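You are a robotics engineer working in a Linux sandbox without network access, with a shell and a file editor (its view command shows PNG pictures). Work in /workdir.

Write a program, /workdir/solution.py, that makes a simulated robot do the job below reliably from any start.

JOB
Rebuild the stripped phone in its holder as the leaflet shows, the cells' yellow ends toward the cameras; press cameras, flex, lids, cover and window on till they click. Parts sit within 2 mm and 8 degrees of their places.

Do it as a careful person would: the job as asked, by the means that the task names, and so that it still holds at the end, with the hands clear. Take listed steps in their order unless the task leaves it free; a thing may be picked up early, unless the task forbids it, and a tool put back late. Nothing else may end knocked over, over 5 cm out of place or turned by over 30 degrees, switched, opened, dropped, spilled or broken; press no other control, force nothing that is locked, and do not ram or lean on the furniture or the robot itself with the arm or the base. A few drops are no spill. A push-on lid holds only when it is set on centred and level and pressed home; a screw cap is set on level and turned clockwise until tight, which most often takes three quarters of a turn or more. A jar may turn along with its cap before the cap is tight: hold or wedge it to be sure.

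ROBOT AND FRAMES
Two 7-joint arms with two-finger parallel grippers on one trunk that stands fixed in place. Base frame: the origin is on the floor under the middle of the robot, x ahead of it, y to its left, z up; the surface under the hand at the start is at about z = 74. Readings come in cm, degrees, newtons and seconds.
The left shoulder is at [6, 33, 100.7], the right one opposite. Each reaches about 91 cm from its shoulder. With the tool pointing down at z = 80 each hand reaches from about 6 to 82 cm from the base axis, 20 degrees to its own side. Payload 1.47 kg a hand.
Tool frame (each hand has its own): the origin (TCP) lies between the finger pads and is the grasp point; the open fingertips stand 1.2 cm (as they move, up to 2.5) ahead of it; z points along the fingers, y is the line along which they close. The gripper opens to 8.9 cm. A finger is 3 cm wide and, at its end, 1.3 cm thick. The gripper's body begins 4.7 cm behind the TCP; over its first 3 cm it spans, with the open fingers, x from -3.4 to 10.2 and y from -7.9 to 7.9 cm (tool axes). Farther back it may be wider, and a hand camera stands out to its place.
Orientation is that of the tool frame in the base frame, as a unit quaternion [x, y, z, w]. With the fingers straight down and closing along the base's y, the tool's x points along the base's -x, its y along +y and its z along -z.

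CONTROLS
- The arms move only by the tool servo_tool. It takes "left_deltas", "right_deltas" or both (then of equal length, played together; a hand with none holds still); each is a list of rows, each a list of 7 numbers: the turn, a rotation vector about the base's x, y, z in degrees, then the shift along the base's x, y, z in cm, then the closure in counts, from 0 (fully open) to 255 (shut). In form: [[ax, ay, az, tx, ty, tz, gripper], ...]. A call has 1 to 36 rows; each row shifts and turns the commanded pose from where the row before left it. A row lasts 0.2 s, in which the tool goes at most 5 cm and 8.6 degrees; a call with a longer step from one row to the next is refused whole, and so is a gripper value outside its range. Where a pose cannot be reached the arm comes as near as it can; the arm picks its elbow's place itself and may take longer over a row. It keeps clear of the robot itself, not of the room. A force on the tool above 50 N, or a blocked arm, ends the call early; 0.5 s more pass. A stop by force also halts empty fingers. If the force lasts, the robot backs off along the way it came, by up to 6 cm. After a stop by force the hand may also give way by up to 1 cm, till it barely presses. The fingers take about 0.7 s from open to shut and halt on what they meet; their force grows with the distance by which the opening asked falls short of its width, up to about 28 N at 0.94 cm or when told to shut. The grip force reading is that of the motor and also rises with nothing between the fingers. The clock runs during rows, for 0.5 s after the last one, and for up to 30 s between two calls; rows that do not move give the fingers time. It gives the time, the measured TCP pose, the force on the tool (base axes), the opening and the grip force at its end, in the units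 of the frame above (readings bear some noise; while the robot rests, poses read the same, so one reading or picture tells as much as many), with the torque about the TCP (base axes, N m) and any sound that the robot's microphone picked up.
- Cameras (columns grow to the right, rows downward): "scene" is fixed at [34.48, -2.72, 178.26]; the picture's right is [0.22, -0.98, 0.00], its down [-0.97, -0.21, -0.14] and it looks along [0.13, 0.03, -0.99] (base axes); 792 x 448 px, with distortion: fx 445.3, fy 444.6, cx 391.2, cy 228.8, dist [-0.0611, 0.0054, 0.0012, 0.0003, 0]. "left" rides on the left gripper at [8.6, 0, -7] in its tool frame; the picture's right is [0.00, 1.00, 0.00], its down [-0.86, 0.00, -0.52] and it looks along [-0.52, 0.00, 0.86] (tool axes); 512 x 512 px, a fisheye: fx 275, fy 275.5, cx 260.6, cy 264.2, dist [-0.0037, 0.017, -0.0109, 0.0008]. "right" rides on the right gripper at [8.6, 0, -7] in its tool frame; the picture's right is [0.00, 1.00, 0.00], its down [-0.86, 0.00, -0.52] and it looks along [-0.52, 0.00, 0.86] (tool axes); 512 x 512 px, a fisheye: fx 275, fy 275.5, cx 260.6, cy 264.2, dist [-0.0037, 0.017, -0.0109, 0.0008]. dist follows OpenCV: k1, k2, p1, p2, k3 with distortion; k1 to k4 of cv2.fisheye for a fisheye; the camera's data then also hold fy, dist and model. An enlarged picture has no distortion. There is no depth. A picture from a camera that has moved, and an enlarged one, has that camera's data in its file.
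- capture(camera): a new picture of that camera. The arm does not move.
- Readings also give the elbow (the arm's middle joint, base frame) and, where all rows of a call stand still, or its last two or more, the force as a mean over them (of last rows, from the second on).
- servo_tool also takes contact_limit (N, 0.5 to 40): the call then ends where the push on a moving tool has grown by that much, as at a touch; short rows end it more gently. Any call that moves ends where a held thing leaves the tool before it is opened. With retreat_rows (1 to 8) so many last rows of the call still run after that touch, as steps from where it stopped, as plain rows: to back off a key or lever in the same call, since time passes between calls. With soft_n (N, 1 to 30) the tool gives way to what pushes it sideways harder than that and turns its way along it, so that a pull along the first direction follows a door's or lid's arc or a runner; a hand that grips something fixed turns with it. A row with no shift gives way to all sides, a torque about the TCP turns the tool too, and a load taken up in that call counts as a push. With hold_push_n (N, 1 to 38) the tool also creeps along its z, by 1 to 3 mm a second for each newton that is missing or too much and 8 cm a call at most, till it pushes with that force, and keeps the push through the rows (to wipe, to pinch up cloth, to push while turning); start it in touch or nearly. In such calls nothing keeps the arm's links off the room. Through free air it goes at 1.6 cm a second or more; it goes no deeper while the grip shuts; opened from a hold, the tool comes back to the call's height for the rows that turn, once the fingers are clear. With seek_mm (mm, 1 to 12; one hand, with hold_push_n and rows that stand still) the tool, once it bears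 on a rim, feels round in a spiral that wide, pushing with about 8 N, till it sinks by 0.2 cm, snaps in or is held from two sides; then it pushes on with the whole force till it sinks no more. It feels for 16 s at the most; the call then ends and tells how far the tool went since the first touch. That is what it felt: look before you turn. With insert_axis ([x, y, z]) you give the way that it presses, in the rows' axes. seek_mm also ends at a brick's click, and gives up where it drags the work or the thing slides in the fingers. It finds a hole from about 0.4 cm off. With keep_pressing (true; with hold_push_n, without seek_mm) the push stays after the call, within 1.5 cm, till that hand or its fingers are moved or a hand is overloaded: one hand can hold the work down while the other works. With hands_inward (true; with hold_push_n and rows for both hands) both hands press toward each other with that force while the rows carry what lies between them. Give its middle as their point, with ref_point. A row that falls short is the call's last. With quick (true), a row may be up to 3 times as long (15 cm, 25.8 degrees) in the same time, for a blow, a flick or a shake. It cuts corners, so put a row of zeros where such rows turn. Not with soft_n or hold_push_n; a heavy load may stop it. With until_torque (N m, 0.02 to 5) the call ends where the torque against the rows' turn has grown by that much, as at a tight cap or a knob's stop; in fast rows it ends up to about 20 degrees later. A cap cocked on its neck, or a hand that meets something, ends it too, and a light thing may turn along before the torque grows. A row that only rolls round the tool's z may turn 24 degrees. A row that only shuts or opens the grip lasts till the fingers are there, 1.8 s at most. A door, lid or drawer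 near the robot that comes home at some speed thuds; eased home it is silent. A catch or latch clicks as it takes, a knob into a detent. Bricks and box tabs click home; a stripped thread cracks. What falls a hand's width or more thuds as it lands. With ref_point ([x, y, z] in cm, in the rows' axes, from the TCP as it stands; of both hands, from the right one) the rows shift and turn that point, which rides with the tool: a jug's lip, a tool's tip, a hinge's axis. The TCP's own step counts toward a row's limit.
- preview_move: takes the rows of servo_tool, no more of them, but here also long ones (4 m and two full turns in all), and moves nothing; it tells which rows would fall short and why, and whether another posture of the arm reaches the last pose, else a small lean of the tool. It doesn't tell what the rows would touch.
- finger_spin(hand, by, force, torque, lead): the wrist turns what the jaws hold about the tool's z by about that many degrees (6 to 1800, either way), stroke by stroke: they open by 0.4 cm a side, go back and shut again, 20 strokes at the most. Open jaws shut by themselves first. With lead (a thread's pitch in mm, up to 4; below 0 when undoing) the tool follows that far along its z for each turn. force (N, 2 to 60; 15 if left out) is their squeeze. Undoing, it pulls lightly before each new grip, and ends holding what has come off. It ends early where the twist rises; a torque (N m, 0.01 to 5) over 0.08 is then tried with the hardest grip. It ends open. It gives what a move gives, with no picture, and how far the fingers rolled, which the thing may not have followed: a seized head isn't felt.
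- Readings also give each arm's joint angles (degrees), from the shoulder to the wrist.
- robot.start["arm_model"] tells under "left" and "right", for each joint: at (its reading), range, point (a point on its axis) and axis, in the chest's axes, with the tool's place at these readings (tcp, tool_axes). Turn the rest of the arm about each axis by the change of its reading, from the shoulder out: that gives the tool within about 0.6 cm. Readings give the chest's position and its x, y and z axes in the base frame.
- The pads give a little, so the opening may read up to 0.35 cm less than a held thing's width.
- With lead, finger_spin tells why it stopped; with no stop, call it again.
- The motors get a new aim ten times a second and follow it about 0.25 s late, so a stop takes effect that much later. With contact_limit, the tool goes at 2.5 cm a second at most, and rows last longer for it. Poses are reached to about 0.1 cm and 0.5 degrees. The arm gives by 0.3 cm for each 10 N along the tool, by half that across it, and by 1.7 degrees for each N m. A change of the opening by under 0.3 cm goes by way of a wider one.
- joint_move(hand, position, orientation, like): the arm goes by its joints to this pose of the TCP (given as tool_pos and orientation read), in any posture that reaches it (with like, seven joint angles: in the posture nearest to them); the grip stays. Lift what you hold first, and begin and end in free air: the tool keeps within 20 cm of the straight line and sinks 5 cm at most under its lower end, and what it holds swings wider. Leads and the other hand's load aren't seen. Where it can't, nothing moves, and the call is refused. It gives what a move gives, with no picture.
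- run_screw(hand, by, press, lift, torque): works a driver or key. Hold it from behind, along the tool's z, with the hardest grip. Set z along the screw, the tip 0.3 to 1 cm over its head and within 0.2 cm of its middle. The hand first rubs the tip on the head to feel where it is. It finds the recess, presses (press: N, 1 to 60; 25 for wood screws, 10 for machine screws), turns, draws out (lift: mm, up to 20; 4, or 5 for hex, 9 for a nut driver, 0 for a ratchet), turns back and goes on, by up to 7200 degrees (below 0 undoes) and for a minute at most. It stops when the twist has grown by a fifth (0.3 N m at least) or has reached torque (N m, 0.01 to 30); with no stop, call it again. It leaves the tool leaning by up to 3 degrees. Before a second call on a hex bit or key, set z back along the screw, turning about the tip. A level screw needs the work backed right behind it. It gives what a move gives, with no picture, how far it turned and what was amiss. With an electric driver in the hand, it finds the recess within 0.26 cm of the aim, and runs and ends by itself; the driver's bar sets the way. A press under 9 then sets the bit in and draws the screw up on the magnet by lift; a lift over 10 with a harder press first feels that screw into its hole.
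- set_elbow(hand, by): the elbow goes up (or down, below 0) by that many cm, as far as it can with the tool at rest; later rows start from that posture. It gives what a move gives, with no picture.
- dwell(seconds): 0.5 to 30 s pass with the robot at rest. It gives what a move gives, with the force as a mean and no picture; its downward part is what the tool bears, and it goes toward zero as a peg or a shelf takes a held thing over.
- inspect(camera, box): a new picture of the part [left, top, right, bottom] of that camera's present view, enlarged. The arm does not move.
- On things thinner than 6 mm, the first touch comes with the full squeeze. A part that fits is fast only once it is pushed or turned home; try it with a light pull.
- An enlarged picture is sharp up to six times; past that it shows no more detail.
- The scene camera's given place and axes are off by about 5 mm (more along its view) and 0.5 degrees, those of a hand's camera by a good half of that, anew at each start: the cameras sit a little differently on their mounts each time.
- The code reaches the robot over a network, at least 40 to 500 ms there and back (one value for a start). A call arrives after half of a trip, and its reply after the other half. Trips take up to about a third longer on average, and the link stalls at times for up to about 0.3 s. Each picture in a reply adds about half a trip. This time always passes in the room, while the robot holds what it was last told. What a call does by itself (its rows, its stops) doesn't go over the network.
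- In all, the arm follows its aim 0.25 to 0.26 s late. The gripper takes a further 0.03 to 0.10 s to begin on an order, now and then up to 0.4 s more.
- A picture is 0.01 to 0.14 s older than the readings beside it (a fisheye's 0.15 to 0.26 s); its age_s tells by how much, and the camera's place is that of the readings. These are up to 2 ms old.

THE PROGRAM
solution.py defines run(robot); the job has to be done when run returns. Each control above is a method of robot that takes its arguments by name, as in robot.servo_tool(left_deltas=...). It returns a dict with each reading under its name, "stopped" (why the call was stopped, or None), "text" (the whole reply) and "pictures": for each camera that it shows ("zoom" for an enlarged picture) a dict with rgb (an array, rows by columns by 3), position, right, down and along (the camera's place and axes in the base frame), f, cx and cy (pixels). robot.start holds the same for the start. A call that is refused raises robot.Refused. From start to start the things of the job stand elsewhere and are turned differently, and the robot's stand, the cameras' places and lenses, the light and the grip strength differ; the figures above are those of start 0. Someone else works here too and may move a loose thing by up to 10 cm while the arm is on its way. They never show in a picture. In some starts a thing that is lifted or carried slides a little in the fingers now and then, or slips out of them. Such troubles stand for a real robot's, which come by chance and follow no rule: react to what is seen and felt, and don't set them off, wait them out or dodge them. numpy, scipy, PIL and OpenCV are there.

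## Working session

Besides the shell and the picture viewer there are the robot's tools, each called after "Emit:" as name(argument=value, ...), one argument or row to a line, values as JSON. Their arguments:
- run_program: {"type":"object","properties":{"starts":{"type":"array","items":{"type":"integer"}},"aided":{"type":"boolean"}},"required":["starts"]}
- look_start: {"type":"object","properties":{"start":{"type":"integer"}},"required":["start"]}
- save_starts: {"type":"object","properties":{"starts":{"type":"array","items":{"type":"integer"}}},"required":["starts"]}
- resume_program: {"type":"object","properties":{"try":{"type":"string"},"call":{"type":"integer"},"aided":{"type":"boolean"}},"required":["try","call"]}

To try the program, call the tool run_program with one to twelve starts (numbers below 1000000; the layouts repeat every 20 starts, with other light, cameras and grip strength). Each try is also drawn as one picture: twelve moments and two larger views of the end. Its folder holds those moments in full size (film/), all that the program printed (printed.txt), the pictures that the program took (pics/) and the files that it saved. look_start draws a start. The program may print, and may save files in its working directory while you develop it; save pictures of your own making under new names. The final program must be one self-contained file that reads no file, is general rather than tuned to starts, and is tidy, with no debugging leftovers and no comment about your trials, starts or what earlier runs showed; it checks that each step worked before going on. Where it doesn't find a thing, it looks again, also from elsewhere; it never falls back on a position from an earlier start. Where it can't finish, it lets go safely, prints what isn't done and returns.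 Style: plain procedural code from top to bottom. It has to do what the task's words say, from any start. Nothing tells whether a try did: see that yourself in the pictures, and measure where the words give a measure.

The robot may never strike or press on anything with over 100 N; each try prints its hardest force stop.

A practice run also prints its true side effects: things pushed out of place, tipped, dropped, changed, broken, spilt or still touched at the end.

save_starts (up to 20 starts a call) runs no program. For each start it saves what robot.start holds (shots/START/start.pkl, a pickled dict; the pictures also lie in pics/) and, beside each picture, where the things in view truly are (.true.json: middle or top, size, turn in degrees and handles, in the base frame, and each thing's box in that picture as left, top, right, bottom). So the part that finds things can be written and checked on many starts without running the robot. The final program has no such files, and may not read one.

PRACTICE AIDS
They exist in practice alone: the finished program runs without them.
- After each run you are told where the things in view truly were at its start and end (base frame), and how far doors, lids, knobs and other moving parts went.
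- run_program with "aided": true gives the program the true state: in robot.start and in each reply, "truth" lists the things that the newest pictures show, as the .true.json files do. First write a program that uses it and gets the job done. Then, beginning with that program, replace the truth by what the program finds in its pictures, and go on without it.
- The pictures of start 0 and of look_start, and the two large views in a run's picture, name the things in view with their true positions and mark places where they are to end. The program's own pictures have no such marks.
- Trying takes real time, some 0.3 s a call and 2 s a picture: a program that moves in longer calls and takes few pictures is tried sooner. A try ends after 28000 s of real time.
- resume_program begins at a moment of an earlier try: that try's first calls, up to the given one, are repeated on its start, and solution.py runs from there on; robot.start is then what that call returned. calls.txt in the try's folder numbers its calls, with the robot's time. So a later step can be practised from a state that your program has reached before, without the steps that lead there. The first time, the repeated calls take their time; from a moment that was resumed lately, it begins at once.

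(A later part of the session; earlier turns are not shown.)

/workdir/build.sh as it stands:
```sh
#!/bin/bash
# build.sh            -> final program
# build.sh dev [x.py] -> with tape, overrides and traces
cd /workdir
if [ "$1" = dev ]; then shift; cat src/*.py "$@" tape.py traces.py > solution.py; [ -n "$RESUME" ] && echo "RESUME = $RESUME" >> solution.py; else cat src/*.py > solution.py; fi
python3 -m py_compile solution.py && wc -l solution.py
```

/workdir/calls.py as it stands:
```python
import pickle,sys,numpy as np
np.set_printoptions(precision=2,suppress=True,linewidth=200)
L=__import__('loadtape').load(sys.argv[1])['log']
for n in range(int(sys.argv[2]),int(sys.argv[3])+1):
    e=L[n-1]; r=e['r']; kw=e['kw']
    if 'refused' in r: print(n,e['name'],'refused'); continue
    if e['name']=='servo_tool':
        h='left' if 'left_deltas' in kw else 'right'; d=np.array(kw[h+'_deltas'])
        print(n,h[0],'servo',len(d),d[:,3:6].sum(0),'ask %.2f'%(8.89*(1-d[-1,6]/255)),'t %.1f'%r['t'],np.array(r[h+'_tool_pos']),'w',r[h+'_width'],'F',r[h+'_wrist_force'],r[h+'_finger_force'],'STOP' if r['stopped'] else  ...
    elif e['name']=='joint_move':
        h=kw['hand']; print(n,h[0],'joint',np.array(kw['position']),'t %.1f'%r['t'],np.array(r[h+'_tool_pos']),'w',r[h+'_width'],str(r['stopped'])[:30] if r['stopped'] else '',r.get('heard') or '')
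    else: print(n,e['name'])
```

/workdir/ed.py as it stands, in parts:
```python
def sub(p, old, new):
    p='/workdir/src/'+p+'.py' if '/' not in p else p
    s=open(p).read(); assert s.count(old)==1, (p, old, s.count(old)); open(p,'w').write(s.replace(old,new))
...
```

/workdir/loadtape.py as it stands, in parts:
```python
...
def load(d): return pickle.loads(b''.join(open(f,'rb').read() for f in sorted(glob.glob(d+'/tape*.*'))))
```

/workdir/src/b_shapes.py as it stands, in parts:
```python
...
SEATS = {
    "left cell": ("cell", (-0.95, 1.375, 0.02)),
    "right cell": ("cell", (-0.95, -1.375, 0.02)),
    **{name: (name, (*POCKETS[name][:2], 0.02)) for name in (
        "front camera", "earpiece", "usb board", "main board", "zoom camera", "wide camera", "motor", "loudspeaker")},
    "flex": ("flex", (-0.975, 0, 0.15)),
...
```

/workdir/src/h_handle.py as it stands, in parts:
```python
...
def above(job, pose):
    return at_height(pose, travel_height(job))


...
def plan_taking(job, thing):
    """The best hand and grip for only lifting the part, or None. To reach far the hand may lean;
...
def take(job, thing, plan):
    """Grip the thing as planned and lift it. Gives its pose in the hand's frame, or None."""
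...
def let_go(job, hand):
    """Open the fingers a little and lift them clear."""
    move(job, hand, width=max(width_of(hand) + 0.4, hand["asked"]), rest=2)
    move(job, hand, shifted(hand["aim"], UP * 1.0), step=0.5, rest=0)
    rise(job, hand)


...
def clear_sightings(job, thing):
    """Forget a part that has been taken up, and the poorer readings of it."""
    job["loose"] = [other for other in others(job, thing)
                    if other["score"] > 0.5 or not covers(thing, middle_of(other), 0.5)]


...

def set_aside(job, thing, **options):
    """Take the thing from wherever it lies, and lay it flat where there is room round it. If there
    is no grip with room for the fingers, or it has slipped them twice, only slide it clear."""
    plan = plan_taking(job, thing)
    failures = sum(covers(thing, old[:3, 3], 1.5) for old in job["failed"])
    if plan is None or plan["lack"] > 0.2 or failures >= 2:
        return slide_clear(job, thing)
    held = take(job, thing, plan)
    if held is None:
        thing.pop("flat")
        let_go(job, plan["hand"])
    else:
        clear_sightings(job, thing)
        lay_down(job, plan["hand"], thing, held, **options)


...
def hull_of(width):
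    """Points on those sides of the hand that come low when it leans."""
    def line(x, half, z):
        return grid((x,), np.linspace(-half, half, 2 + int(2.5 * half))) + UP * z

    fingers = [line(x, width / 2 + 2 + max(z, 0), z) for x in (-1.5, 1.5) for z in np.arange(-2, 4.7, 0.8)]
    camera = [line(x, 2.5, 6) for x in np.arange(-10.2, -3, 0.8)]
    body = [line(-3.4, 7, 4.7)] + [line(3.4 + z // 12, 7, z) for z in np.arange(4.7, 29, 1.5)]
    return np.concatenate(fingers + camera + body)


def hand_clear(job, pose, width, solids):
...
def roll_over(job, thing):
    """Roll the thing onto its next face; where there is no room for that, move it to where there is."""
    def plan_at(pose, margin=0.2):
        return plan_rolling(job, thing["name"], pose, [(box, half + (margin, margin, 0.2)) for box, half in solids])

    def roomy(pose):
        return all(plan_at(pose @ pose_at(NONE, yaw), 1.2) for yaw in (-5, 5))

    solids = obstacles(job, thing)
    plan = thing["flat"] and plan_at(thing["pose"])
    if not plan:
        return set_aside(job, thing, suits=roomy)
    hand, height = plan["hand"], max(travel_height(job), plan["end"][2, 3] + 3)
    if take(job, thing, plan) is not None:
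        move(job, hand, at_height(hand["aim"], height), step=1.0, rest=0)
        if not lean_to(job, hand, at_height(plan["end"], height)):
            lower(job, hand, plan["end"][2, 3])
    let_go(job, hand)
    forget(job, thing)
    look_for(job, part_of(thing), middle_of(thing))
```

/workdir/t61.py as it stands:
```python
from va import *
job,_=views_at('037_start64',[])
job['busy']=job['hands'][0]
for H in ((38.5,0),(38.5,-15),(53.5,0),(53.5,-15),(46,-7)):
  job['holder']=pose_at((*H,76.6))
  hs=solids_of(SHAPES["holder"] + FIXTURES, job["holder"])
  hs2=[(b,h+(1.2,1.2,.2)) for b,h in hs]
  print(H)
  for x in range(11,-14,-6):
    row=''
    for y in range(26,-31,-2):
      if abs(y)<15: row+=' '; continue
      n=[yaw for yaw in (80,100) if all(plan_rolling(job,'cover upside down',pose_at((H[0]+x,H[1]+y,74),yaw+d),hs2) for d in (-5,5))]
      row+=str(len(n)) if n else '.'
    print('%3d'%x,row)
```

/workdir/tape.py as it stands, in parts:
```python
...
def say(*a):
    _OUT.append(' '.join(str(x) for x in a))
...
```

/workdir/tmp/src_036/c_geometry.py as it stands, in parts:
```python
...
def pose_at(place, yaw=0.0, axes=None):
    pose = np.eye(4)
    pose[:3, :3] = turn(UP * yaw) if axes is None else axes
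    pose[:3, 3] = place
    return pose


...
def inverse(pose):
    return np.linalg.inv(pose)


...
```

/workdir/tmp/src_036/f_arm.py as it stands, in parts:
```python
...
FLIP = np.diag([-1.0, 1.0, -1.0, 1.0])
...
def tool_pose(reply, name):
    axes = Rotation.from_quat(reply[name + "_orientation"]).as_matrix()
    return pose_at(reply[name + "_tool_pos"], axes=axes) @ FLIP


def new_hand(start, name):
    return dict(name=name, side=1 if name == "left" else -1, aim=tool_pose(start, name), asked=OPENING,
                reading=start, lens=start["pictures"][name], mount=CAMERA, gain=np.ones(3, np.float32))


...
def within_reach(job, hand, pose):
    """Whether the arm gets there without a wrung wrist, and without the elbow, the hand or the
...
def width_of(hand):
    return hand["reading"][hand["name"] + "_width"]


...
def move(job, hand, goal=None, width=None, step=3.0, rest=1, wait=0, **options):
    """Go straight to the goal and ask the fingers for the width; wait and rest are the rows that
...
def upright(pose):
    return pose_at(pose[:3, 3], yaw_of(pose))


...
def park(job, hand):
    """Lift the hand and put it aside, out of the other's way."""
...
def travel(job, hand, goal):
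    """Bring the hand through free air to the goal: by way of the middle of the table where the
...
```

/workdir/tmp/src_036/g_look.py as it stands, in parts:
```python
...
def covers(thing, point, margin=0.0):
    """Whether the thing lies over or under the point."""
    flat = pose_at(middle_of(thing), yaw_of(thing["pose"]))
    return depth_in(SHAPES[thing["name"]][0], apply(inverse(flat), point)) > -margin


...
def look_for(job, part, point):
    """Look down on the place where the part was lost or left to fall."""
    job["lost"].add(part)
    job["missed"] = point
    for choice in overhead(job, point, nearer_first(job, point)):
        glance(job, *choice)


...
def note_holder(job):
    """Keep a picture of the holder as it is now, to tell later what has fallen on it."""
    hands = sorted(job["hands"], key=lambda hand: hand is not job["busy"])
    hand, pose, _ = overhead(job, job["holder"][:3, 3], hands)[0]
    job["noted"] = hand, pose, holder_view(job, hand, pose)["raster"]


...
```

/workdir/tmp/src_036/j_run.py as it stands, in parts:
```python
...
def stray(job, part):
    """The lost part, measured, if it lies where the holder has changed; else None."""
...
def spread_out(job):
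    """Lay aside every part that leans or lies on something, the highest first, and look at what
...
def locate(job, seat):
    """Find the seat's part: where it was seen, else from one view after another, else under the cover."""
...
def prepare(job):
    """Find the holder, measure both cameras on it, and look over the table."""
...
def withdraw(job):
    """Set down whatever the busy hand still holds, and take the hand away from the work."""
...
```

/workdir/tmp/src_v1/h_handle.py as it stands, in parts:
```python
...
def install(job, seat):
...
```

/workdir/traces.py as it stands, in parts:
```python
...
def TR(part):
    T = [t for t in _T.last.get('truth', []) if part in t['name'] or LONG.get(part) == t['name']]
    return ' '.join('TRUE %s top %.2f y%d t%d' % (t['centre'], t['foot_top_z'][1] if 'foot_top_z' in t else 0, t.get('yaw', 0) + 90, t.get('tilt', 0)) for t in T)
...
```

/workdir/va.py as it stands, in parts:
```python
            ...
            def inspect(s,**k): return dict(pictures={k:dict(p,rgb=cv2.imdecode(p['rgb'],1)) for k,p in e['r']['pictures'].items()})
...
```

```bash
cd /workdir && for s in 60 61 64 65; do echo == $s; grep -E "STATE|END| take |lay_down|push|press|left the|limit|REFUSED" runs/039_start$s/trace.txt | sed 's/  */ /g; s/=> \[.*\] y[^ ]* t[^ ]*/=> ok/' | cut -c1-150 | head -34; done
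```

```text
== 60
#82 take copper lid right take 180 put None off 0.00 w 2.2 room 0.73/0.00 depth 0.66 gap 0.00 lean 0 slant 10 => ok w 2.27 depth 0.66
#89 lay_down copper lid [40.54 -4.02 81.61] y-80.0 t0.0
#96 STATE cover True TRUE [64.5, -28.8, 74.5] top 75.00 y177 t0
#105 take cover right take 0 put None off 0.00 w 5.9 room 0.95/0.00 depth 0.60 gap 0.00 lean 0 slant 0 => ok w 5.92 depth 0.67
#114 lay_down cover [ 40.54 -26.02 81.61] y-80.0 t0.0
#118 STATE cover True TRUE [40.6, -25.9, 74.5] top 75.00 y-80 t0
#130 take cover right take 180 put None off 2.57 w 5.9 room 0.95/0.00 depth 0.95 gap 0.00 lean 65 slant 0 => ok w 5.94 depth -1.95
#154 STATE cover upside down True TRUE [40.8, -27.8, 74.5] top 75.00 y-80 t180
#165 take cover upside down right take 0 put None off 0.00 w 5.9 room 0.92/0.00 depth 0.60 gap 0.00 lean 0 slant 0 => ok w 5.93 depth 0.72
#172 lay_down cover upside down [ 40.82 -27.81 81.61] y99.8 t0.0
#193 STATE cover upside down True TRUE [40.9, -37.7, 74.5] top 75.00 y-80 t180
#204 take cover upside down right take 180 put None off -0.91 w 5.9 room 0.92/0.00 depth 0.60 gap 0.00 lean 0 slant 0 => ok w 5.98 depth 0.66
#211 lay_down cover upside down [ 40.79 -36.63 81.61] y-79.7 t0.0
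#221 STATE cover upside down True TRUE [40.9, -37.6, 74.5] top 75.00 y-80 t180
#232 take cover upside down right take 180 put None off -0.91 w 5.9 room 0.92/0.00 depth 0.60 gap 0.00 lean 0 slant 0 => ok w 5.93 depth 0.70
#239 lay_down cover upside down [ 40.69 -36.68 81.61] y-80.2 t0.0
#249 STATE cover upside down True TRUE [40.7, -37.7, 74.5] top 75.00 y-80 t180
#260 take cover upside down right take 180 put None off -0.91 w 5.9 room 0.92/0.00 depth 0.60 gap 0.00 lean 0 slant 0 => ok w 5.91 depth 0.67
#267 lay_down cover upside down [ 40.57 -36.68 81.61] y-80.1 t0.0
#277 STATE cover upside down True TRUE [40.7, -37.7, 74.5] top 75.00 y-80 t180
#288 take cover upside down right take 180 put None off -0.91 w 5.9 room 0.92/0.00 depth 0.60 gap 0.00 lean 0 slant 0 => ok w 5.94 depth 0.70
#295 lay_down cover upside down [ 40.56 -36.78 81.61] y-80.1 t0.0
#305 STATE cover upside down True TRUE [40.7, -37.8, 74.5] top 75.00 y-80 t180
#316 take cover upside down right take 180 put None off -1.83 w 5.9 room 0.92/0.00 depth 0.60 gap 0.00 lean 0 slant 0 => ok w 5.91 depth 0.74
#325 lay_down cover upside down [ 40.54 -24.02 81.61] y100.0 t0.0
#335 STATE cover upside down True TRUE [40.3, -22.2, 74.5] top 75.00 y100 t180
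#349 take cover upside down right take 0 put None off 2.57 w 5.9 room 0.92/0.00 depth 0.92 gap 0.00 lean 65 slant 0 => ok w 5.91 depth -1.95
#372 END cover TRUE [40.5, -24.0, 74.5] top 75.00 y100 t0
== 61
#89 take window right take 180 put None off -0.34 w 2.1 room 0.88/0.00 depth 0.61 gap 0.00 lean 0 slant 13 => ok w 2.08 depth 0.61
#96 lay_down window [ 49.51 -35.98 81.63] y-140.0 t0.0
#105 STATE cover True TRUE [41.7, -43.7, 74.5] top 75.00 y-18 t0
#114 take cover right take 180 put None off 0.00 w 5.9 room 0.95/0.00 depth 0.60 gap 0.00 lean 0 slant 0 => ok w 5.94 depth 0.71
#122 lay_down cover [31.51 12.02 81.63] y100.0 t0.0
#125 STATE cover True TRUE [31.6, 12.1, 74.5] top 75.00 y-80 t0
#141 take cover left take 0 put None off 2.57 w 5.9 room 0.95/0.00 depth 0.95 gap 0.00 lean 65 slant 0 => ok w 5.92 depth -1.97
#165 STATE cover upside down True TRUE [31.4, 13.6, 74.5] top 75.00 y-81 t180
#181 take cover upside down left take 180 put None off 2.57 w 5.9 room 0.92/0.00 depth 0.92 gap 0.00 lean 65 slant 0 => ok w 5.99 depth -1.99
#205 STATE cover True TRUE [31.5, 14.9, 74.5] top 75.00 y-80 t0
#215 take cover right take 0 put None off 0.00 w 5.9 room 0.95/0.00 depth 0.60 gap 0.00 lean 0 slant 0 => ok w 6.00 depth 0.67
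#222 lay_down cover [31.43 14.94 81.63] y-80.4 t0.0
#231 STATE cover True TRUE [31.5, 14.9, 74.5] top 75.00 y-80 t0
#241 take cover right take 0 put None off 0.00 w 5.9 room 0.95/0.00 depth 0.60 gap 0.00 lean 0 slant 0 => ok w 5.97 depth 0.71
#248 lay_down cover [31.36 14.92 81.63] y-80.3 t0.0
#257 STATE cover True TRUE [31.3, 14.9, 74.5] top 75.00 y-80 t0
#267 take cover right take 0 put None off 0.00 w 5.9 room 0.95/0.00 depth 0.60 gap 0.00 lean 0 slant 0 => ok w 5.96 depth 0.75
#274 lay_down cover [31.23 14.98 81.63] y-80.4 t0.0
#283 STATE cover True TRUE [31.3, 14.9, 74.5] top 75.00 y-80 t0
#293 take cover right take 0 put None off 0.00 w 5.9 room 0.95/0.00 depth 0.60 gap 0.00 lean 0 slant 0 => ok w 5.95 depth 0.73
#300 lay_down cover [31.27 15. 81.63] y-80.4 t0.0
#309 STATE cover True TRUE [31.3, 14.9, 74.5] top 75.00 y-80 t0
#319 take cover right take 0 put None off 0.00 w 5.9 room 0.95/0.00 depth 0.60 gap 0.00 lean 0 slant 0 => ok w 5.87 depth 0.68
#326 lay_down cover [31.37 14.85 81.63] y-80.4 t0.0
#335 STATE cover True TRUE [31.4, 14.8, 74.5] top 75.00 y-81 t0
#345 take cover right take 0 put None off 0.00 w 5.9 room 0.95/0.00 depth 0.60 gap 0.00 lean 0 slant 0 => ok w 5.91 depth 0.73
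#352 lay_down cover [31.39 14.89 81.63] y-80.5 t0.0
#361 END cover TRUE [31.4, 14.8, 74.5] top 75.00 y-81 t0
== 64
#75 STATE cover True TRUE [32.2, -32.3, 74.5] top 75.00 y210 t0
#84 take cover right take 0 put None off 0.00 w 5.9 room 0.95/0.00 depth 0.60 gap 0.00 lean 0 slant 0 => ok w 5.94 depth 0.72
 #85 servo_tool stopped in row 2: the held thing left the tool; the commanded pose is now the measured one
#91 lay_down cover [ 32.07 -23.72 94. ] y90.0 t0.0
#103 STATE cover True TRUE [32.2, -32.4, 74.5] top 75.00 y213 t0
#114 take cover right take 0 put None off 0.00 w 5.9 room 0.95/0.00 depth 0.60 gap 0.00 lean 0 slant 0 => ok w 5.92 depth 0.68
#121 lay_down cover [ 32.19 -32.44 81.6 ] y-147.4 t0.0
#133 STATE cover True TRUE [32.3, -32.4, 74.5] top 75.00 y213 t0
#144 take cover right take 0 put None off 0.00 w 5.9 room 0.95/0.00 depth 0.60 gap 0.00 lean 0 slant 0 => ok w 5.88 depth 0.68
#151 lay_down cover [ 32.32 -32.41 81.6 ] y-147.1 t0.0
#163 STATE cover True TRUE [32.4, -32.4, 74.5] top 75.00 y213 t0
#174 take cover right take 0 put None off 0.00 w 5.9 room 0.95/0.00 depth 0.60 gap 0.00 lean 0 slant 0 => ok w 5.90 depth 0.68
#181 lay_down cover [ 32.39 -32.47 81.6 ] y-146.9 t0.0
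#193 STATE cover True TRUE [32.4, -32.5, 74.5] top 75.00 y213 t0
#204 take cover right take 0 put None off 0.00 w 5.9 room 0.95/0.00 depth 0.60 gap 0.00 lean 0 slant 0 => ok w 5.95 depth 0.68
 #206 joint_move stopped: the held thing left the tool; the commanded pose is now the measured one
#212 lay_down cover [ 32.44 -23.88 94. ] y90.0 t0.0
#224 STATE cover True TRUE [32.3, -32.6, 74.5] top 75.00 y211 t0
#235 take cover right take 0 put None off 0.00 w 5.9 room 0.95/0.00 depth 0.60 gap 0.00 lean 0 slant 0 => ok w 5.95 depth 0.74
#242 lay_down cover [ 32.27 -32.62 81.6 ] y-148.9 t0.0
#254 STATE cover True TRUE [32.2, -32.7, 74.5] top 75.00 y211 t0
#265 take cover right take 0 put None off 0.00 w 5.9 room 0.95/0.00 depth 0.60 gap 0.00 lean 0 slant 0 => ok w 5.93 depth 0.71
 #267 joint_move stopped: the held thing left the tool; the commanded pose is now the measured one
#273 lay_down cover [ 32.13 -24.11 94. ] y90.0 t0.0
#285 STATE cover True TRUE [32.0, -32.4, 74.5] top 75.00 y215 t0
#296 take cover right take 0 put None off 0.00 w 5.9 room 0.95/0.00 depth 0.60 gap 0.00 lean 0 slant 0 => ok w 5.93 depth 0.66
#303 lay_down cover [ 32.11 -32.44 81.6 ] y-145.2 t0.0
#315 STATE cover True TRUE [32.1, -32.5, 74.5] top 75.00 y215 t0
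#326 take cover right take 0 put None off 0.00 w 5.9 room 0.95/0.00 depth 0.60 gap 0.00 lean 0 slant 0 => ok w 5.92 depth 0.72
#333 lay_down cover [ 32.08 -32.52 81.6 ] y-145.2 t0.0
#345 END cover TRUE [32.1, -32.5, 74.5] top 75.00 y215 t0
== 65
#69 STATE cover True TRUE [33.6, -18.9, 74.5] top 75.00 y95 t0
#80 take cover right take 0 put None off 2.57 w 5.9 room 0.95/0.00 depth 0.95 gap 0.00 lean 65 slant 0 => None w 6.42
#100 STATE cover True TRUE [33.6, -18.9, 74.5] top 75.00 y95 t0
#112 take cover right take 0 put None off 2.57 w 5.9 room 0.95/0.00 depth 0.95 gap 0.00 lean 65 slant 0 => None w 5.46
#132 STATE cover True TRUE [33.6, -18.9, 74.5] top 75.00 y95 t0
#143 take cover right take 0 put None off 2.57 w 5.9 room 0.95/0.00 depth 0.95 gap 0.00 lean 65 slant 0 => None w 6.38
#163 STATE cover True TRUE [33.6, -18.9, 74.5] top 75.00 y95 t0
#174 take cover right take 0 put None off 2.57 w 5.9 room 0.95/0.00 depth 0.95 gap 0.00 lean 65 slant 0 => None w 6.40
#194 STATE cover True TRUE [33.6, -18.9, 74.5] top 75.00 y95 t0
#205 take cover right take 0 put None off 2.57 w 5.9 room 0.95/0.00 depth 0.95 gap 0.00 lean 65 slant 0 => None w 6.40
#225 STATE cover True TRUE [33.6, -18.9, 74.5] top 75.00 y95 t0
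#236 take cover right take 0 put None off 2.57 w 5.9 room 0.95/0.00 depth 0.95 gap 0.00 lean 65 slant 0 => None w 6.40
#256 STATE cover True TRUE [33.6, -18.9, 74.5] top 75.00 y95 t0
#267 take cover right take 0 put None off 2.57 w 5.9 room 0.95/0.00 depth 0.95 gap 0.00 lean 65 slant 0 => None w 6.42
#287 STATE cover True TRUE [33.6, -18.9, 74.5] top 75.00 y95 t0
#298 take cover right take 0 put None off 2.57 w 5.9 room 0.95/0.00 depth 0.95 gap 0.00 lean 65 slant 0 => None w 6.40
#318 STATE cover True TRUE [33.6, -18.9, 74.5] top 75.00 y95 t0
#329 take cover right take 0 put None off 2.57 w 5.9 room 0.95/0.00 depth 0.95 gap 0.00 lean 65 slant 0 => None w 6.41
#349 END cover TRUE [33.6, -18.9, 74.5] top 75.00 y95 t0
```

```bash
cd /workdir && grep survey runs/039_start65/trace.txt | cut -c1-700; python3 calls.py runs/039_start65 70 82; python3 calls.py runs/039_start65 106 113
```

```text
#57 survey holder [38.5   0.04 76.6 ] y0.0 t0.0 flex 0.86 [ 45.4 -15.7]; cover 0.70 [ 33.6 -18.8]; loudspeaker 0.70 [44.   9.9]; copper lid 0.69 [ 55.3 -11.1]; earpiece 0.69 [ 25.9 -11. ]; window 0.69 [62.8  0.3]; speaker lid 0.69 [42.3 26.6]; wide camera 0.68 [60.4 -6. ]; motor 0.68 [28.1 21.4]; usb board 0.67 [30.5  9.1]; cell 0.65 [55.7 12.4]; cell 0.62 [32.1 29.4]; main board 0.61 [42.1 20.3]; zoom camera 0.56 [32.  16.8]; front camera 0.47 [61.1  7.7]; rest 0.41 [53.4  0.1]
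70 r joint [ 41.58 -14.73  81.6 ] t 116.4 [ 41.44 -14.76  81.57] w 8.86  
71 r joint [ 39.01 -10.4   81.6 ] t 120.8 [ 38.82 -10.46  81.65] w 8.86  
72 r joint [ 33.13 -14.43  81.6 ] t 122.6 [ 33.06 -14.42  81.62] w 8.86  
73 r joint [ 33.13 -14.43  81.6 ] t 123.9 [ 33.1  -14.38  81.61] w 8.86  
74 r joint [ 33.13 -14.43  81.6 ] t 125.1 [ 33.09 -14.43  81.59] w 8.86  
75 r joint [ 33.13 -14.43  81.6 ] t 126.2 [ 33.09 -14.38  81.61] w 8.86  
76 r servo 1 [0. 0. 0.] ask 6.40 t 127.2 [ 33.07 -14.42  81.61] w 6.42 F [0.1, -0.2, -1.4] 0.1  
77 r servo 9 [ 0.   0.  -3.9] ask 6.40 t 129.6 [ 33.19 -14.45  77.74] w 6.42 F [-0.2, -0.5, -0.7] 0.0  
78 inspect
79 r servo 1 [0.04 0.14 0.  ] ask 6.40 t 130.6 [ 33.17 -14.25  77.74] w 6.42 F [-0.5, 0.3, 0.0] 0.0  
80 r servo 18 [ 0.    0.   -1.67] ask 6.40 t 131.8 [ 33.22 -14.33  77.5 ] w 6.42 F [0.5, -0.2, 0.4] 0.1 STOP 
81 r servo 3 [0. 0. 0.] ask 6.82 t 133.2 [ 33.22 -14.33  77.5 ] w 6.81 F [0.0, -0.2, 0.4] 0.1  
82 r servo 2 [0. 0. 1.] ask 6.82 t 134.2 [ 33.19 -14.24  78.49] w 6.81 F [-0.1, 0.9, -0.2] 0.2  
106 r joint [ 33.22 -14.27  81.6 ] t 184.2 [ 33.26 -14.33  81.61] w 8.89  
107 r servo 1 [0. 0. 0.] ask 6.40 t 185.2 [ 33.26 -14.32  81.61] w 6.4 F [-0.4, -0.4, -0.2] 0.0  
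108 r servo 9 [ 0.   0.  -3.9] ask 6.40 t 187.6 [ 33.2  -14.25  77.61] w 6.4 F [0.5, -0.4, 0.6] 0.0  
109 inspect
110 r servo 1 [-0.03 -0.13  0.  ] ask 6.40 t 188.5 [ 33.37 -14.39  77.6 ] w 6.4 F [-0.3, 0.2, -0.9] 0.1  
111 r servo 18 [ 0.    0.   -1.62] ask 6.40 t 189.8 [ 33.23 -14.35  77.48] w 6.4 F [0.0, -0.4, -0.8] 0.1 STOP 
112 r servo 8 [0. 0. 0.] ask 5.45 t 192.1 [ 33.29 -14.29  77.35] w 5.46 F [-0.4, -0.5, 1.9] 0.0  
113 r servo 3 [0. 0. 0.] ask 5.86 t 193.3 [ 33.3  -14.29  77.38] w 5.87 F [-0.1, -1.3, 2.7] 0.1  
```

```bash
cd /workdir && ls runs/039_start65/film runs/039_start65/pics | head -40; grep -n "" runs/039_start65/calls.txt | sed -n '76,83p' | cut -c1-200
```

```text
runs/039_start65/film:
00_0s.png
01_26s.png
02_51s.png
03_86s.png
04_113s.png
05_147s.png
06_192s.png
07_251s.png
08_318s.png
09_437s.png
10_544s.png
11_661s.png

runs/039_start65/pics:
000_left.json
000_left.png
000_right.json
000_right.png
000_scene.json
000_scene.png
004_zoom.json
004_zoom.png
008_zoom.json
008_zoom.png
009_zoom.json
009_zoom.png
012_zoom.json
012_zoom.png
013_zoom.json
013_zoom.png
019_zoom.json
019_zoom.png
023_zoom.json
023_zoom.png
024_zoom.json
024_zoom.png
028_zoom.json
028_zoom.png
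029_zoom.json
76:76 127.2 s servo_tool
77:77 129.6 s servo_tool
78:78 129.7 s inspect
79:79 130.6 s servo_tool
80:80 131.8 s servo_tool
81:81 133.2 s servo_tool
82:82 134.2 s servo_tool
83:83 135.2 s servo_tool
```

View /workdir/runs/039_start65/film.png

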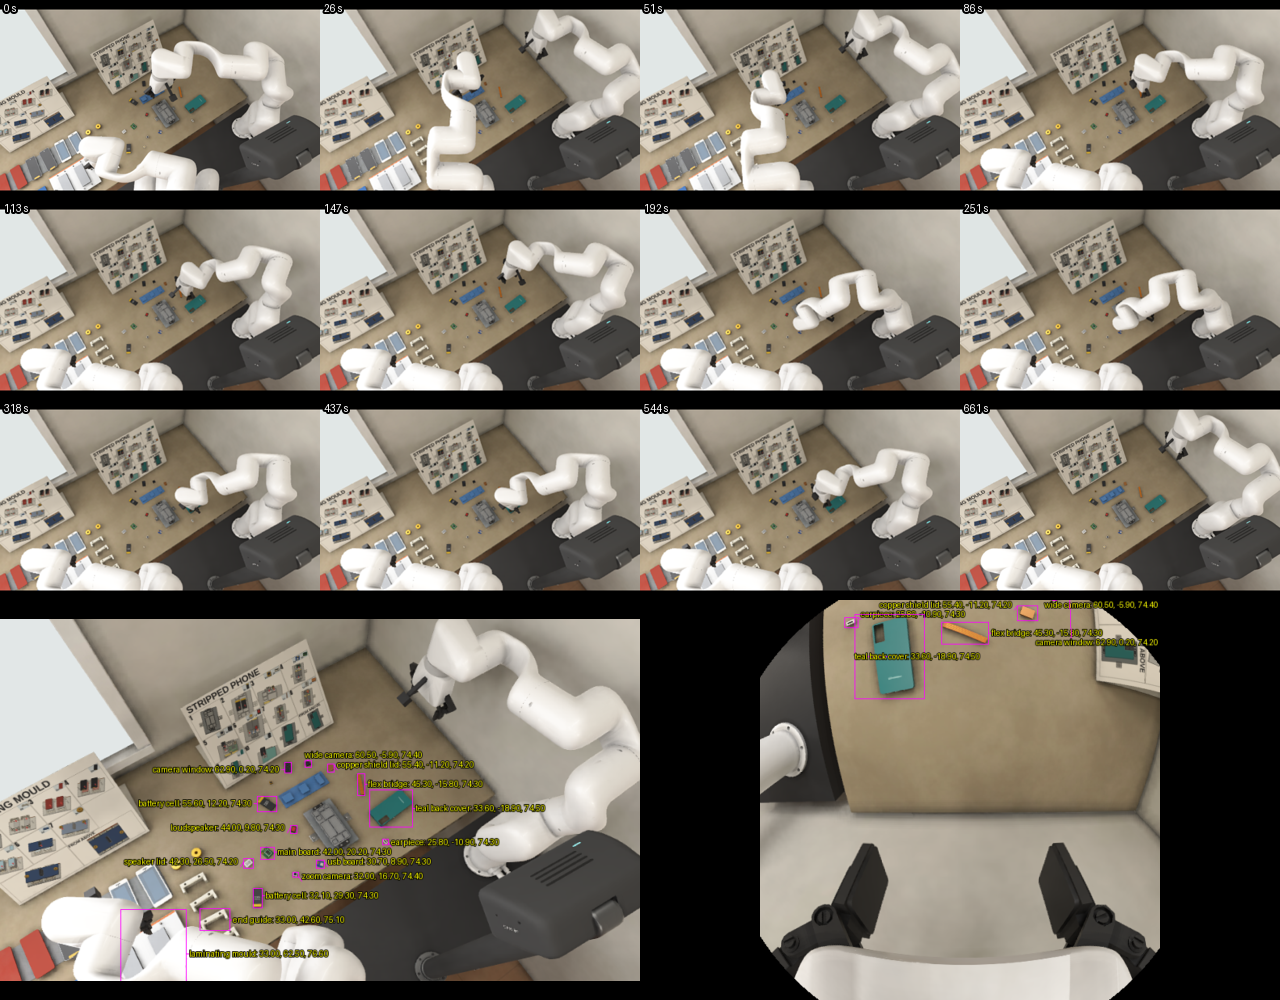

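```bash
cd /workdir && export OMP_NUM_THREADS=1 && cat > exp15.py <<'EOF'

def run(robot):
    hands = [new_hand(robot.start, name) for name in ("right", "left")]
    job = dict(robot=robot, hands=hands, busy=None, holder=None, filled=[], loose=[], lost=set(), failed=[], slid=[], clicks=0)
    right, left = hands
    park(job, left)
    for k, axes in enumerate((np.array([[-1, 0, 0], [0, 0, -1], [0, -1, 0]], float), np.array([[0, 1, 0], [0, 0, -1], [-1, 0, 0]], float))):
        goal = pose_at((44, 8, 122), axes=axes)
        say(np.linalg.det(axes))
        try:
            r = robot.joint_move(hand='right', position=goal[:3, 3].tolist(), orientation=Rotation.from_matrix((goal @ FLIP)[:3, :3]).as_quat().tolist())
        except robot.Refused as x:
            continue
        p = robot.inspect(camera='scene', box=[250, 80, 550, 380])
        say(p['text'][:100])
        import pickle
        pickle.dump((tool_pose(r, 'right'), p['pictures']['zoom']), open('hand%d.pkl' % k, 'wb'))
EOF
./build.sh dev exp15.py
```

```text
2228 solution.py
```

Emit:
run_program(
  starts=[0],
  aided=true,
)

```text
start 0: the program ran to its end; ended at 10 s after 5 calls; force stops 0; side effects: none; picture: runs/040_start0/film.png
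truly, at the start (base frame, cm): battery cell middle [50.4, -20.3, 74.3], turned 76.0 degrees; battery cell middle [48.6, 17.2, 74.3], turned -134.0 degrees; earpiece middle [73.3, -13.8, 74.3], turned -9.0 degrees; main board middle [66.1, 20.4, 74.3], turned 138.0 degrees; usb board middle [54.8, 19.4, 74.3], turned 140.0 degrees; loudspeaker middle [40.8, 0.5, 74.3], turned 135.0 degrees; vibration motor middle [43.1, -14.0, 74.3], turned 133.0 degrees; front camera middle [65.0, -20.2, 74.3], turned 32.0 degrees; wide camera middle [57.1, -13.8, 74.4], turned -172.0 degrees; zoom camera middle [43.9, 24.8, 74.4], turned 138.0 degrees; flex bridge middle [63.3, -12.5, 74.3], turned 46.0 degrees; copper shield lid middle [41.0, 1.7, 74.6], turned -139.0 degrees; speaker lid middle [49.4, 9.0, 74.2], turned 138.0 degrees; teal back cover middle [64.4, -28.9, 74.5], turned 87.0 degrees; camera window middle [72.6, -19.9, 74.2], turned 155.0 degrees; end guide middle [54.2, 42.5, 75.1], turned -88.0 degrees
truly, at the end (base frame, cm): battery cell middle [50.4, -20.3, 74.3], turned 76.0 degrees; battery cell middle [48.6, 17.2, 74.3], turned -134.0 degrees; earpiece middle [73.3, -13.8, 74.3], turned -9.0 degrees; main board middle [66.1, 20.4, 74.3], turned 138.0 degrees; usb board middle [54.8, 19.4, 74.3], turned 140.0 degrees; loudspeaker middle [40.8, 0.5, 74.3], turned 135.0 degrees; vibration motor middle [43.1, -14.0, 74.3], turned 133.0 degrees; front camera middle [65.0, -20.2, 74.3], turned 32.0 degrees; wide camera middle [57.1, -13.8, 74.4], turned -172.0 degrees; zoom camera middle [43.9, 24.8, 74.4], turned 138.0 degrees; flex bridge middle [63.3, -12.5, 74.3], turned 46.0 degrees; copper shield lid middle [41.0, 1.7, 74.6], turned -139.0 degrees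; speaker lid middle [49.4, 9.0, 74.2], turned 138.0 degrees; teal back cover middle [64.4, -28.9, 74.5], turned 87.0 degrees; camera window middle [72.6, -19.9, 74.2], turned 155.0 degrees; laminating mould middle [48.0, 62.5, 76.6], turned -90.0 degrees
cpu 0 calls 5 t 10
```

```bash
cd /workdir && export OMP_NUM_THREADS=1 && cat runs/040_start0/trace.txt; ls runs/040_start0; cat > t62.py <<'EOF'
import pickle,numpy as np,cv2,glob
out=[]
for f in sorted(glob.glob('runs/040_start0/hand*.pkl')):
    H,p=pickle.load(open(f,'rb'))
    ax=0 if abs(H[2,0])<0.5 else 1
    # rectify on the plane through the hand's axis: columns z (back), rows the level axis
    zs=np.arange(-4,32,0.04); rs=np.arange(-12,12,0.04)
    P=H[:3,3]+zs[None,:,None]*H[:3,2]+rs[:,None,None]*H[:3,ax]
    d=P-np.array(p['position']); w=d@np.array(p['along'])
    u=p['cx']+p['f']*(d@np.array(p['right']))/w; v=p['cy']+p['f']*(d@np.array(p['down']))/w
    im=cv2.remap(np.ascontiguousarray(p['rgb'][...,::-1]),u.astype('f'),v.astype('f'),1)
    for r in range(-10,11,2):
        cv2.line(im,(0,int((r+12)/.04)),(900,int((r+12)/.04)),(0,0,255) if r==0 else (255,0,0),1); cv2.putText(im,str(r),(2,int((r+12)/.04)-2),0,.4,(0,255,255))
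    for z in range(0,32,4):
        cv2.line(im,(int((z+4)/.04),0),(int((z+4)/.04),600),(255,0,0),1); cv2.putText(im,str(z),(int((z+4)/.04)+2,12),0,.4,(0,255,255))
    out.append(im); print(ax,H.round(2))
cv2.imwrite('tmp/m.png',np.vstack(out))
EOF
python3 t62.py
```

```text
1.0
1.47 times; it has an f, cx and cy of its own
1.0
1.47 times; it has an f, cx and cy of its own
cpu 0 calls 5 t 10
calls.txt
film
film.png
hand0.pkl
hand1.pkl
pics
printed.txt
solution.py
tape00.bin
trace.txt
0 [[-1.0000e+00 -1.0000e-02  0.0000e+00  4.4090e+01]
 [ 0.0000e+00  0.0000e+00 -1.0000e+00  7.9800e+00]
 [ 1.0000e-02 -1.0000e+00  0.0000e+00  1.2203e+02]
 [ 0.0000e+00  0.0000e+00  0.0000e+00  1.0000e+00]]
1 [[  0.     1.    -0.    44.02]
 [  0.    -0.    -1.     8.09]
 [ -1.     0.     0.   122.03]
 [  0.     0.     0.     1.  ]]
```

View /workdir/tmp/m.png

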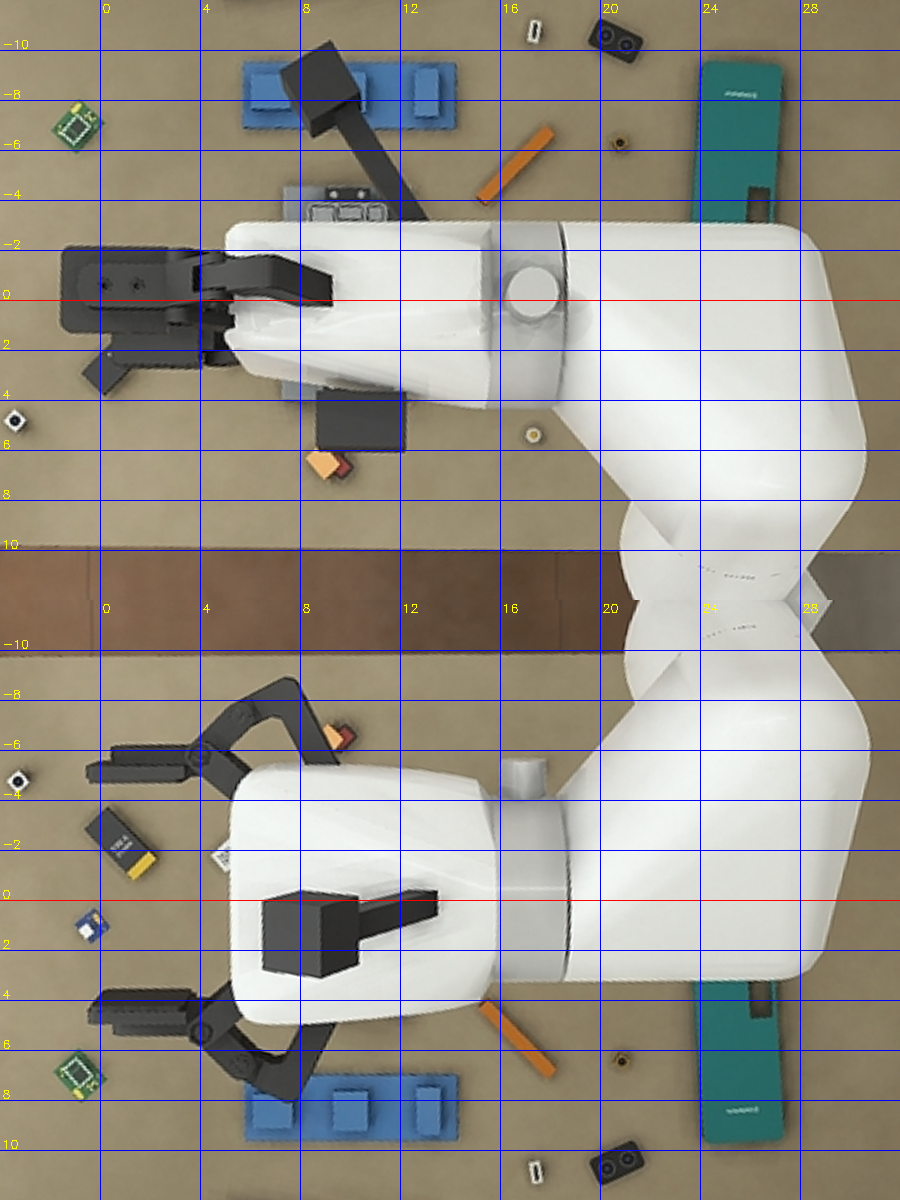

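```bash
cd /workdir && export OMP_NUM_THREADS=1 && cat > tmp/e1.py <<'EOF'
from ed import sub
f='src/h_handle.py'
sub(f,'''    body = [line(-3.4, 7, 4.7)] + [line(3.4 + z // 12, 7, z) for z in np.arange(4.7, 29, 1.5)]
    return np.concatenate(fingers + camera + body)
''','''    body = [line(-3.4, 7, 4.7)] + [line(3.4 + z // 12, 7, z) for z in np.arange(4.7, 29, 1.5)]
    box = [line(5.5, 2.5, z) for z in np.arange(8, 12, 0.9)]
    return np.concatenate(fingers + camera + body + box)
''')
EOF
PYTHONPATH=. python3 tmp/e1.py && ./build.sh dev && timeout 550 python3 t61.py
```

```text
2212 solution.py
(38.5, 0)
 11 ......               ........
  5 221...               ...12...
 -1 22....               ....2...
 -7 ......               ........
-13 ......               ........
(38.5, -15)
 11 ......               ........
  5 221...               ...12...
 -1 22....               ....2...
 -7 111...               ....1...
-13 ......               ........
(53.5, 0)
 11 ......               ........
  5 21....               ....1...
 -1 22....               ....2...
 -7 222...               ...22...
-13 2221..               ..122...
(53.5, -15)
 11 ......               ........
  5 ......               ...12...
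 -1 11....               ....2...
 -7 212...               ...22...
-13 2221..               ..122...
(46, -7)
 11 ......               ........
  5 22....               ...12...
 -1 22....               ....2...
 -7 222...               ...22...
-13 ..1...               ........
```

```bash
cd /workdir && export OMP_NUM_THREADS=1 && cat > tmp/e1.py <<'EOF'
from ed import sub
f='src/h_handle.py'
sub(f,'''def set_aside(job, thing, **options):''','''def failures_at(job, thing):
    return sum(covers(thing, old[:3, 3], 1.5) for old in job["failed"])


def set_aside(job, thing, **options):''')
sub(f,'''    failures = sum(covers(thing, old[:3, 3], 1.5) for old in job["failed"])
    if plan is None or plan["lack"] > 0.2 or failures >= 2:''','''    if plan is None or plan["lack"] > 0.2 or failures_at(job, thing) >= 2:''')
sub(f,'''    """Roll the thing onto its next face; where there is no room for that, move it to where there is."""''',
'''    """Roll the thing onto its next face. Where there is no room for that, or the grip has failed,
    move it to a better place."""''')
sub(f,'''    plan = thing["flat"] and plan_at(thing["pose"])''','''    plan = thing["flat"] and not failures_at(job, thing) and plan_at(thing["pose"])''')
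EOF
PYTHONPATH=. python3 tmp/e1.py && grep -h -o "survey holder \[[^]]*\]" runs/033_start*/trace.txt runs/036_start*/trace.txt | sed 's/  */ /g' | awk '{printf "%d:%s,%s ", NR-1, $3, $4}'; cat > exp16.py <<'EOF'

# build up to the cover, then turn it upside down and let it go beside the phone, to practise righting it
def run(robot):
    hands = [new_hand(robot.start, name) for name in ("right", "left")]
    job = dict(robot=robot, hands=hands, busy=None, holder=None, filled=[], loose=[], lost=set(), failed=[], slid=[], clicks=0)
    prepare(job); spread_out(job)
    rng = np.random.default_rng(int(job['holder'][0, 3] * 1000))
    def bring(name):
        for _ in range(12):
            thing = ('cover' in job["lost"] and stray(job, 'cover')) or locate(job, 'cover')
            if thing is None: break
            say('#%d STATE' % len(_T.log), thing['name'], thing['flat'], TR('cover'))
            if thing["name"] != name: roll_over(job, thing)
            elif not thing["flat"]: set_aside(job, thing)
            else: say('#%d RECOVERED' % len(_T.log), name, _, TR('cover')); return thing
        say('#%d NOT RECOVERED' % len(_T.log), name, TR('cover'))
    for seat in SEATS:
        if seat == 'cover':
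            note_holder(job)
            for k in range(2):
                thing = bring('cover upside down')
                plan = thing and plan_taking(job, thing)
                held = plan and take(job, thing, plan)
                if held is None:
                    say('no take'); let_go(job, job['busy']); continue
                hand = plan['hand']; clear_sightings(job, thing)
                for _ in range(50):
                    y = rng.uniform(2.5, 9) * rng.choice((-1, -1, 1))
                    goal = job['holder'] @ pose_at((rng.uniform(-2.5, 2.5), y, 0), rng.normal(0, 3 * abs(y)) + rng.choice((0, 0, 180))) @ inverse(held)
                    goal = above(job, upright(goal))
                    if within_reach(job, hand, goal): break
                travel(job, hand, goal)
                move(job, hand, width=width_of(hand) + 0.8, rest=4)
                say('#%d DROP' % len(_T.log), seat, P(inverse(job['holder']) @ goal @ held))
                look_for(job, seat, hand['aim'][:3, 3])
                if k == 0 and not bring('cover'): return withdraw(job)
        if not install(job, seat): say('FAILED', seat); break
        job['filled'].append(seat)
    withdraw(job)
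EOF
./build.sh dev exp16.py
```

```text
0:[53.49,0. 1:[,38.47 2:[43.45,-9.96 3:[48.53,-5. 4:[38.48,-5.03 5:[38.49,-0.02 6:[,43.41 7:[,38.55 8:[38.52,-4.94 9:[,48.45 10:[,43.49 11:[38.5,-4.96 12:[43.5,-5. 13:[38.56,-4.97 14:[38.47,-0.08 15:[,43.44 16:[38.44,-0.02 17:[48.53,-4.96 18:[38.56,-5.03 19:[38.55,-5. 20:[53.5,-0.04 21:[38.54,-9.97 2255 solution.py
```

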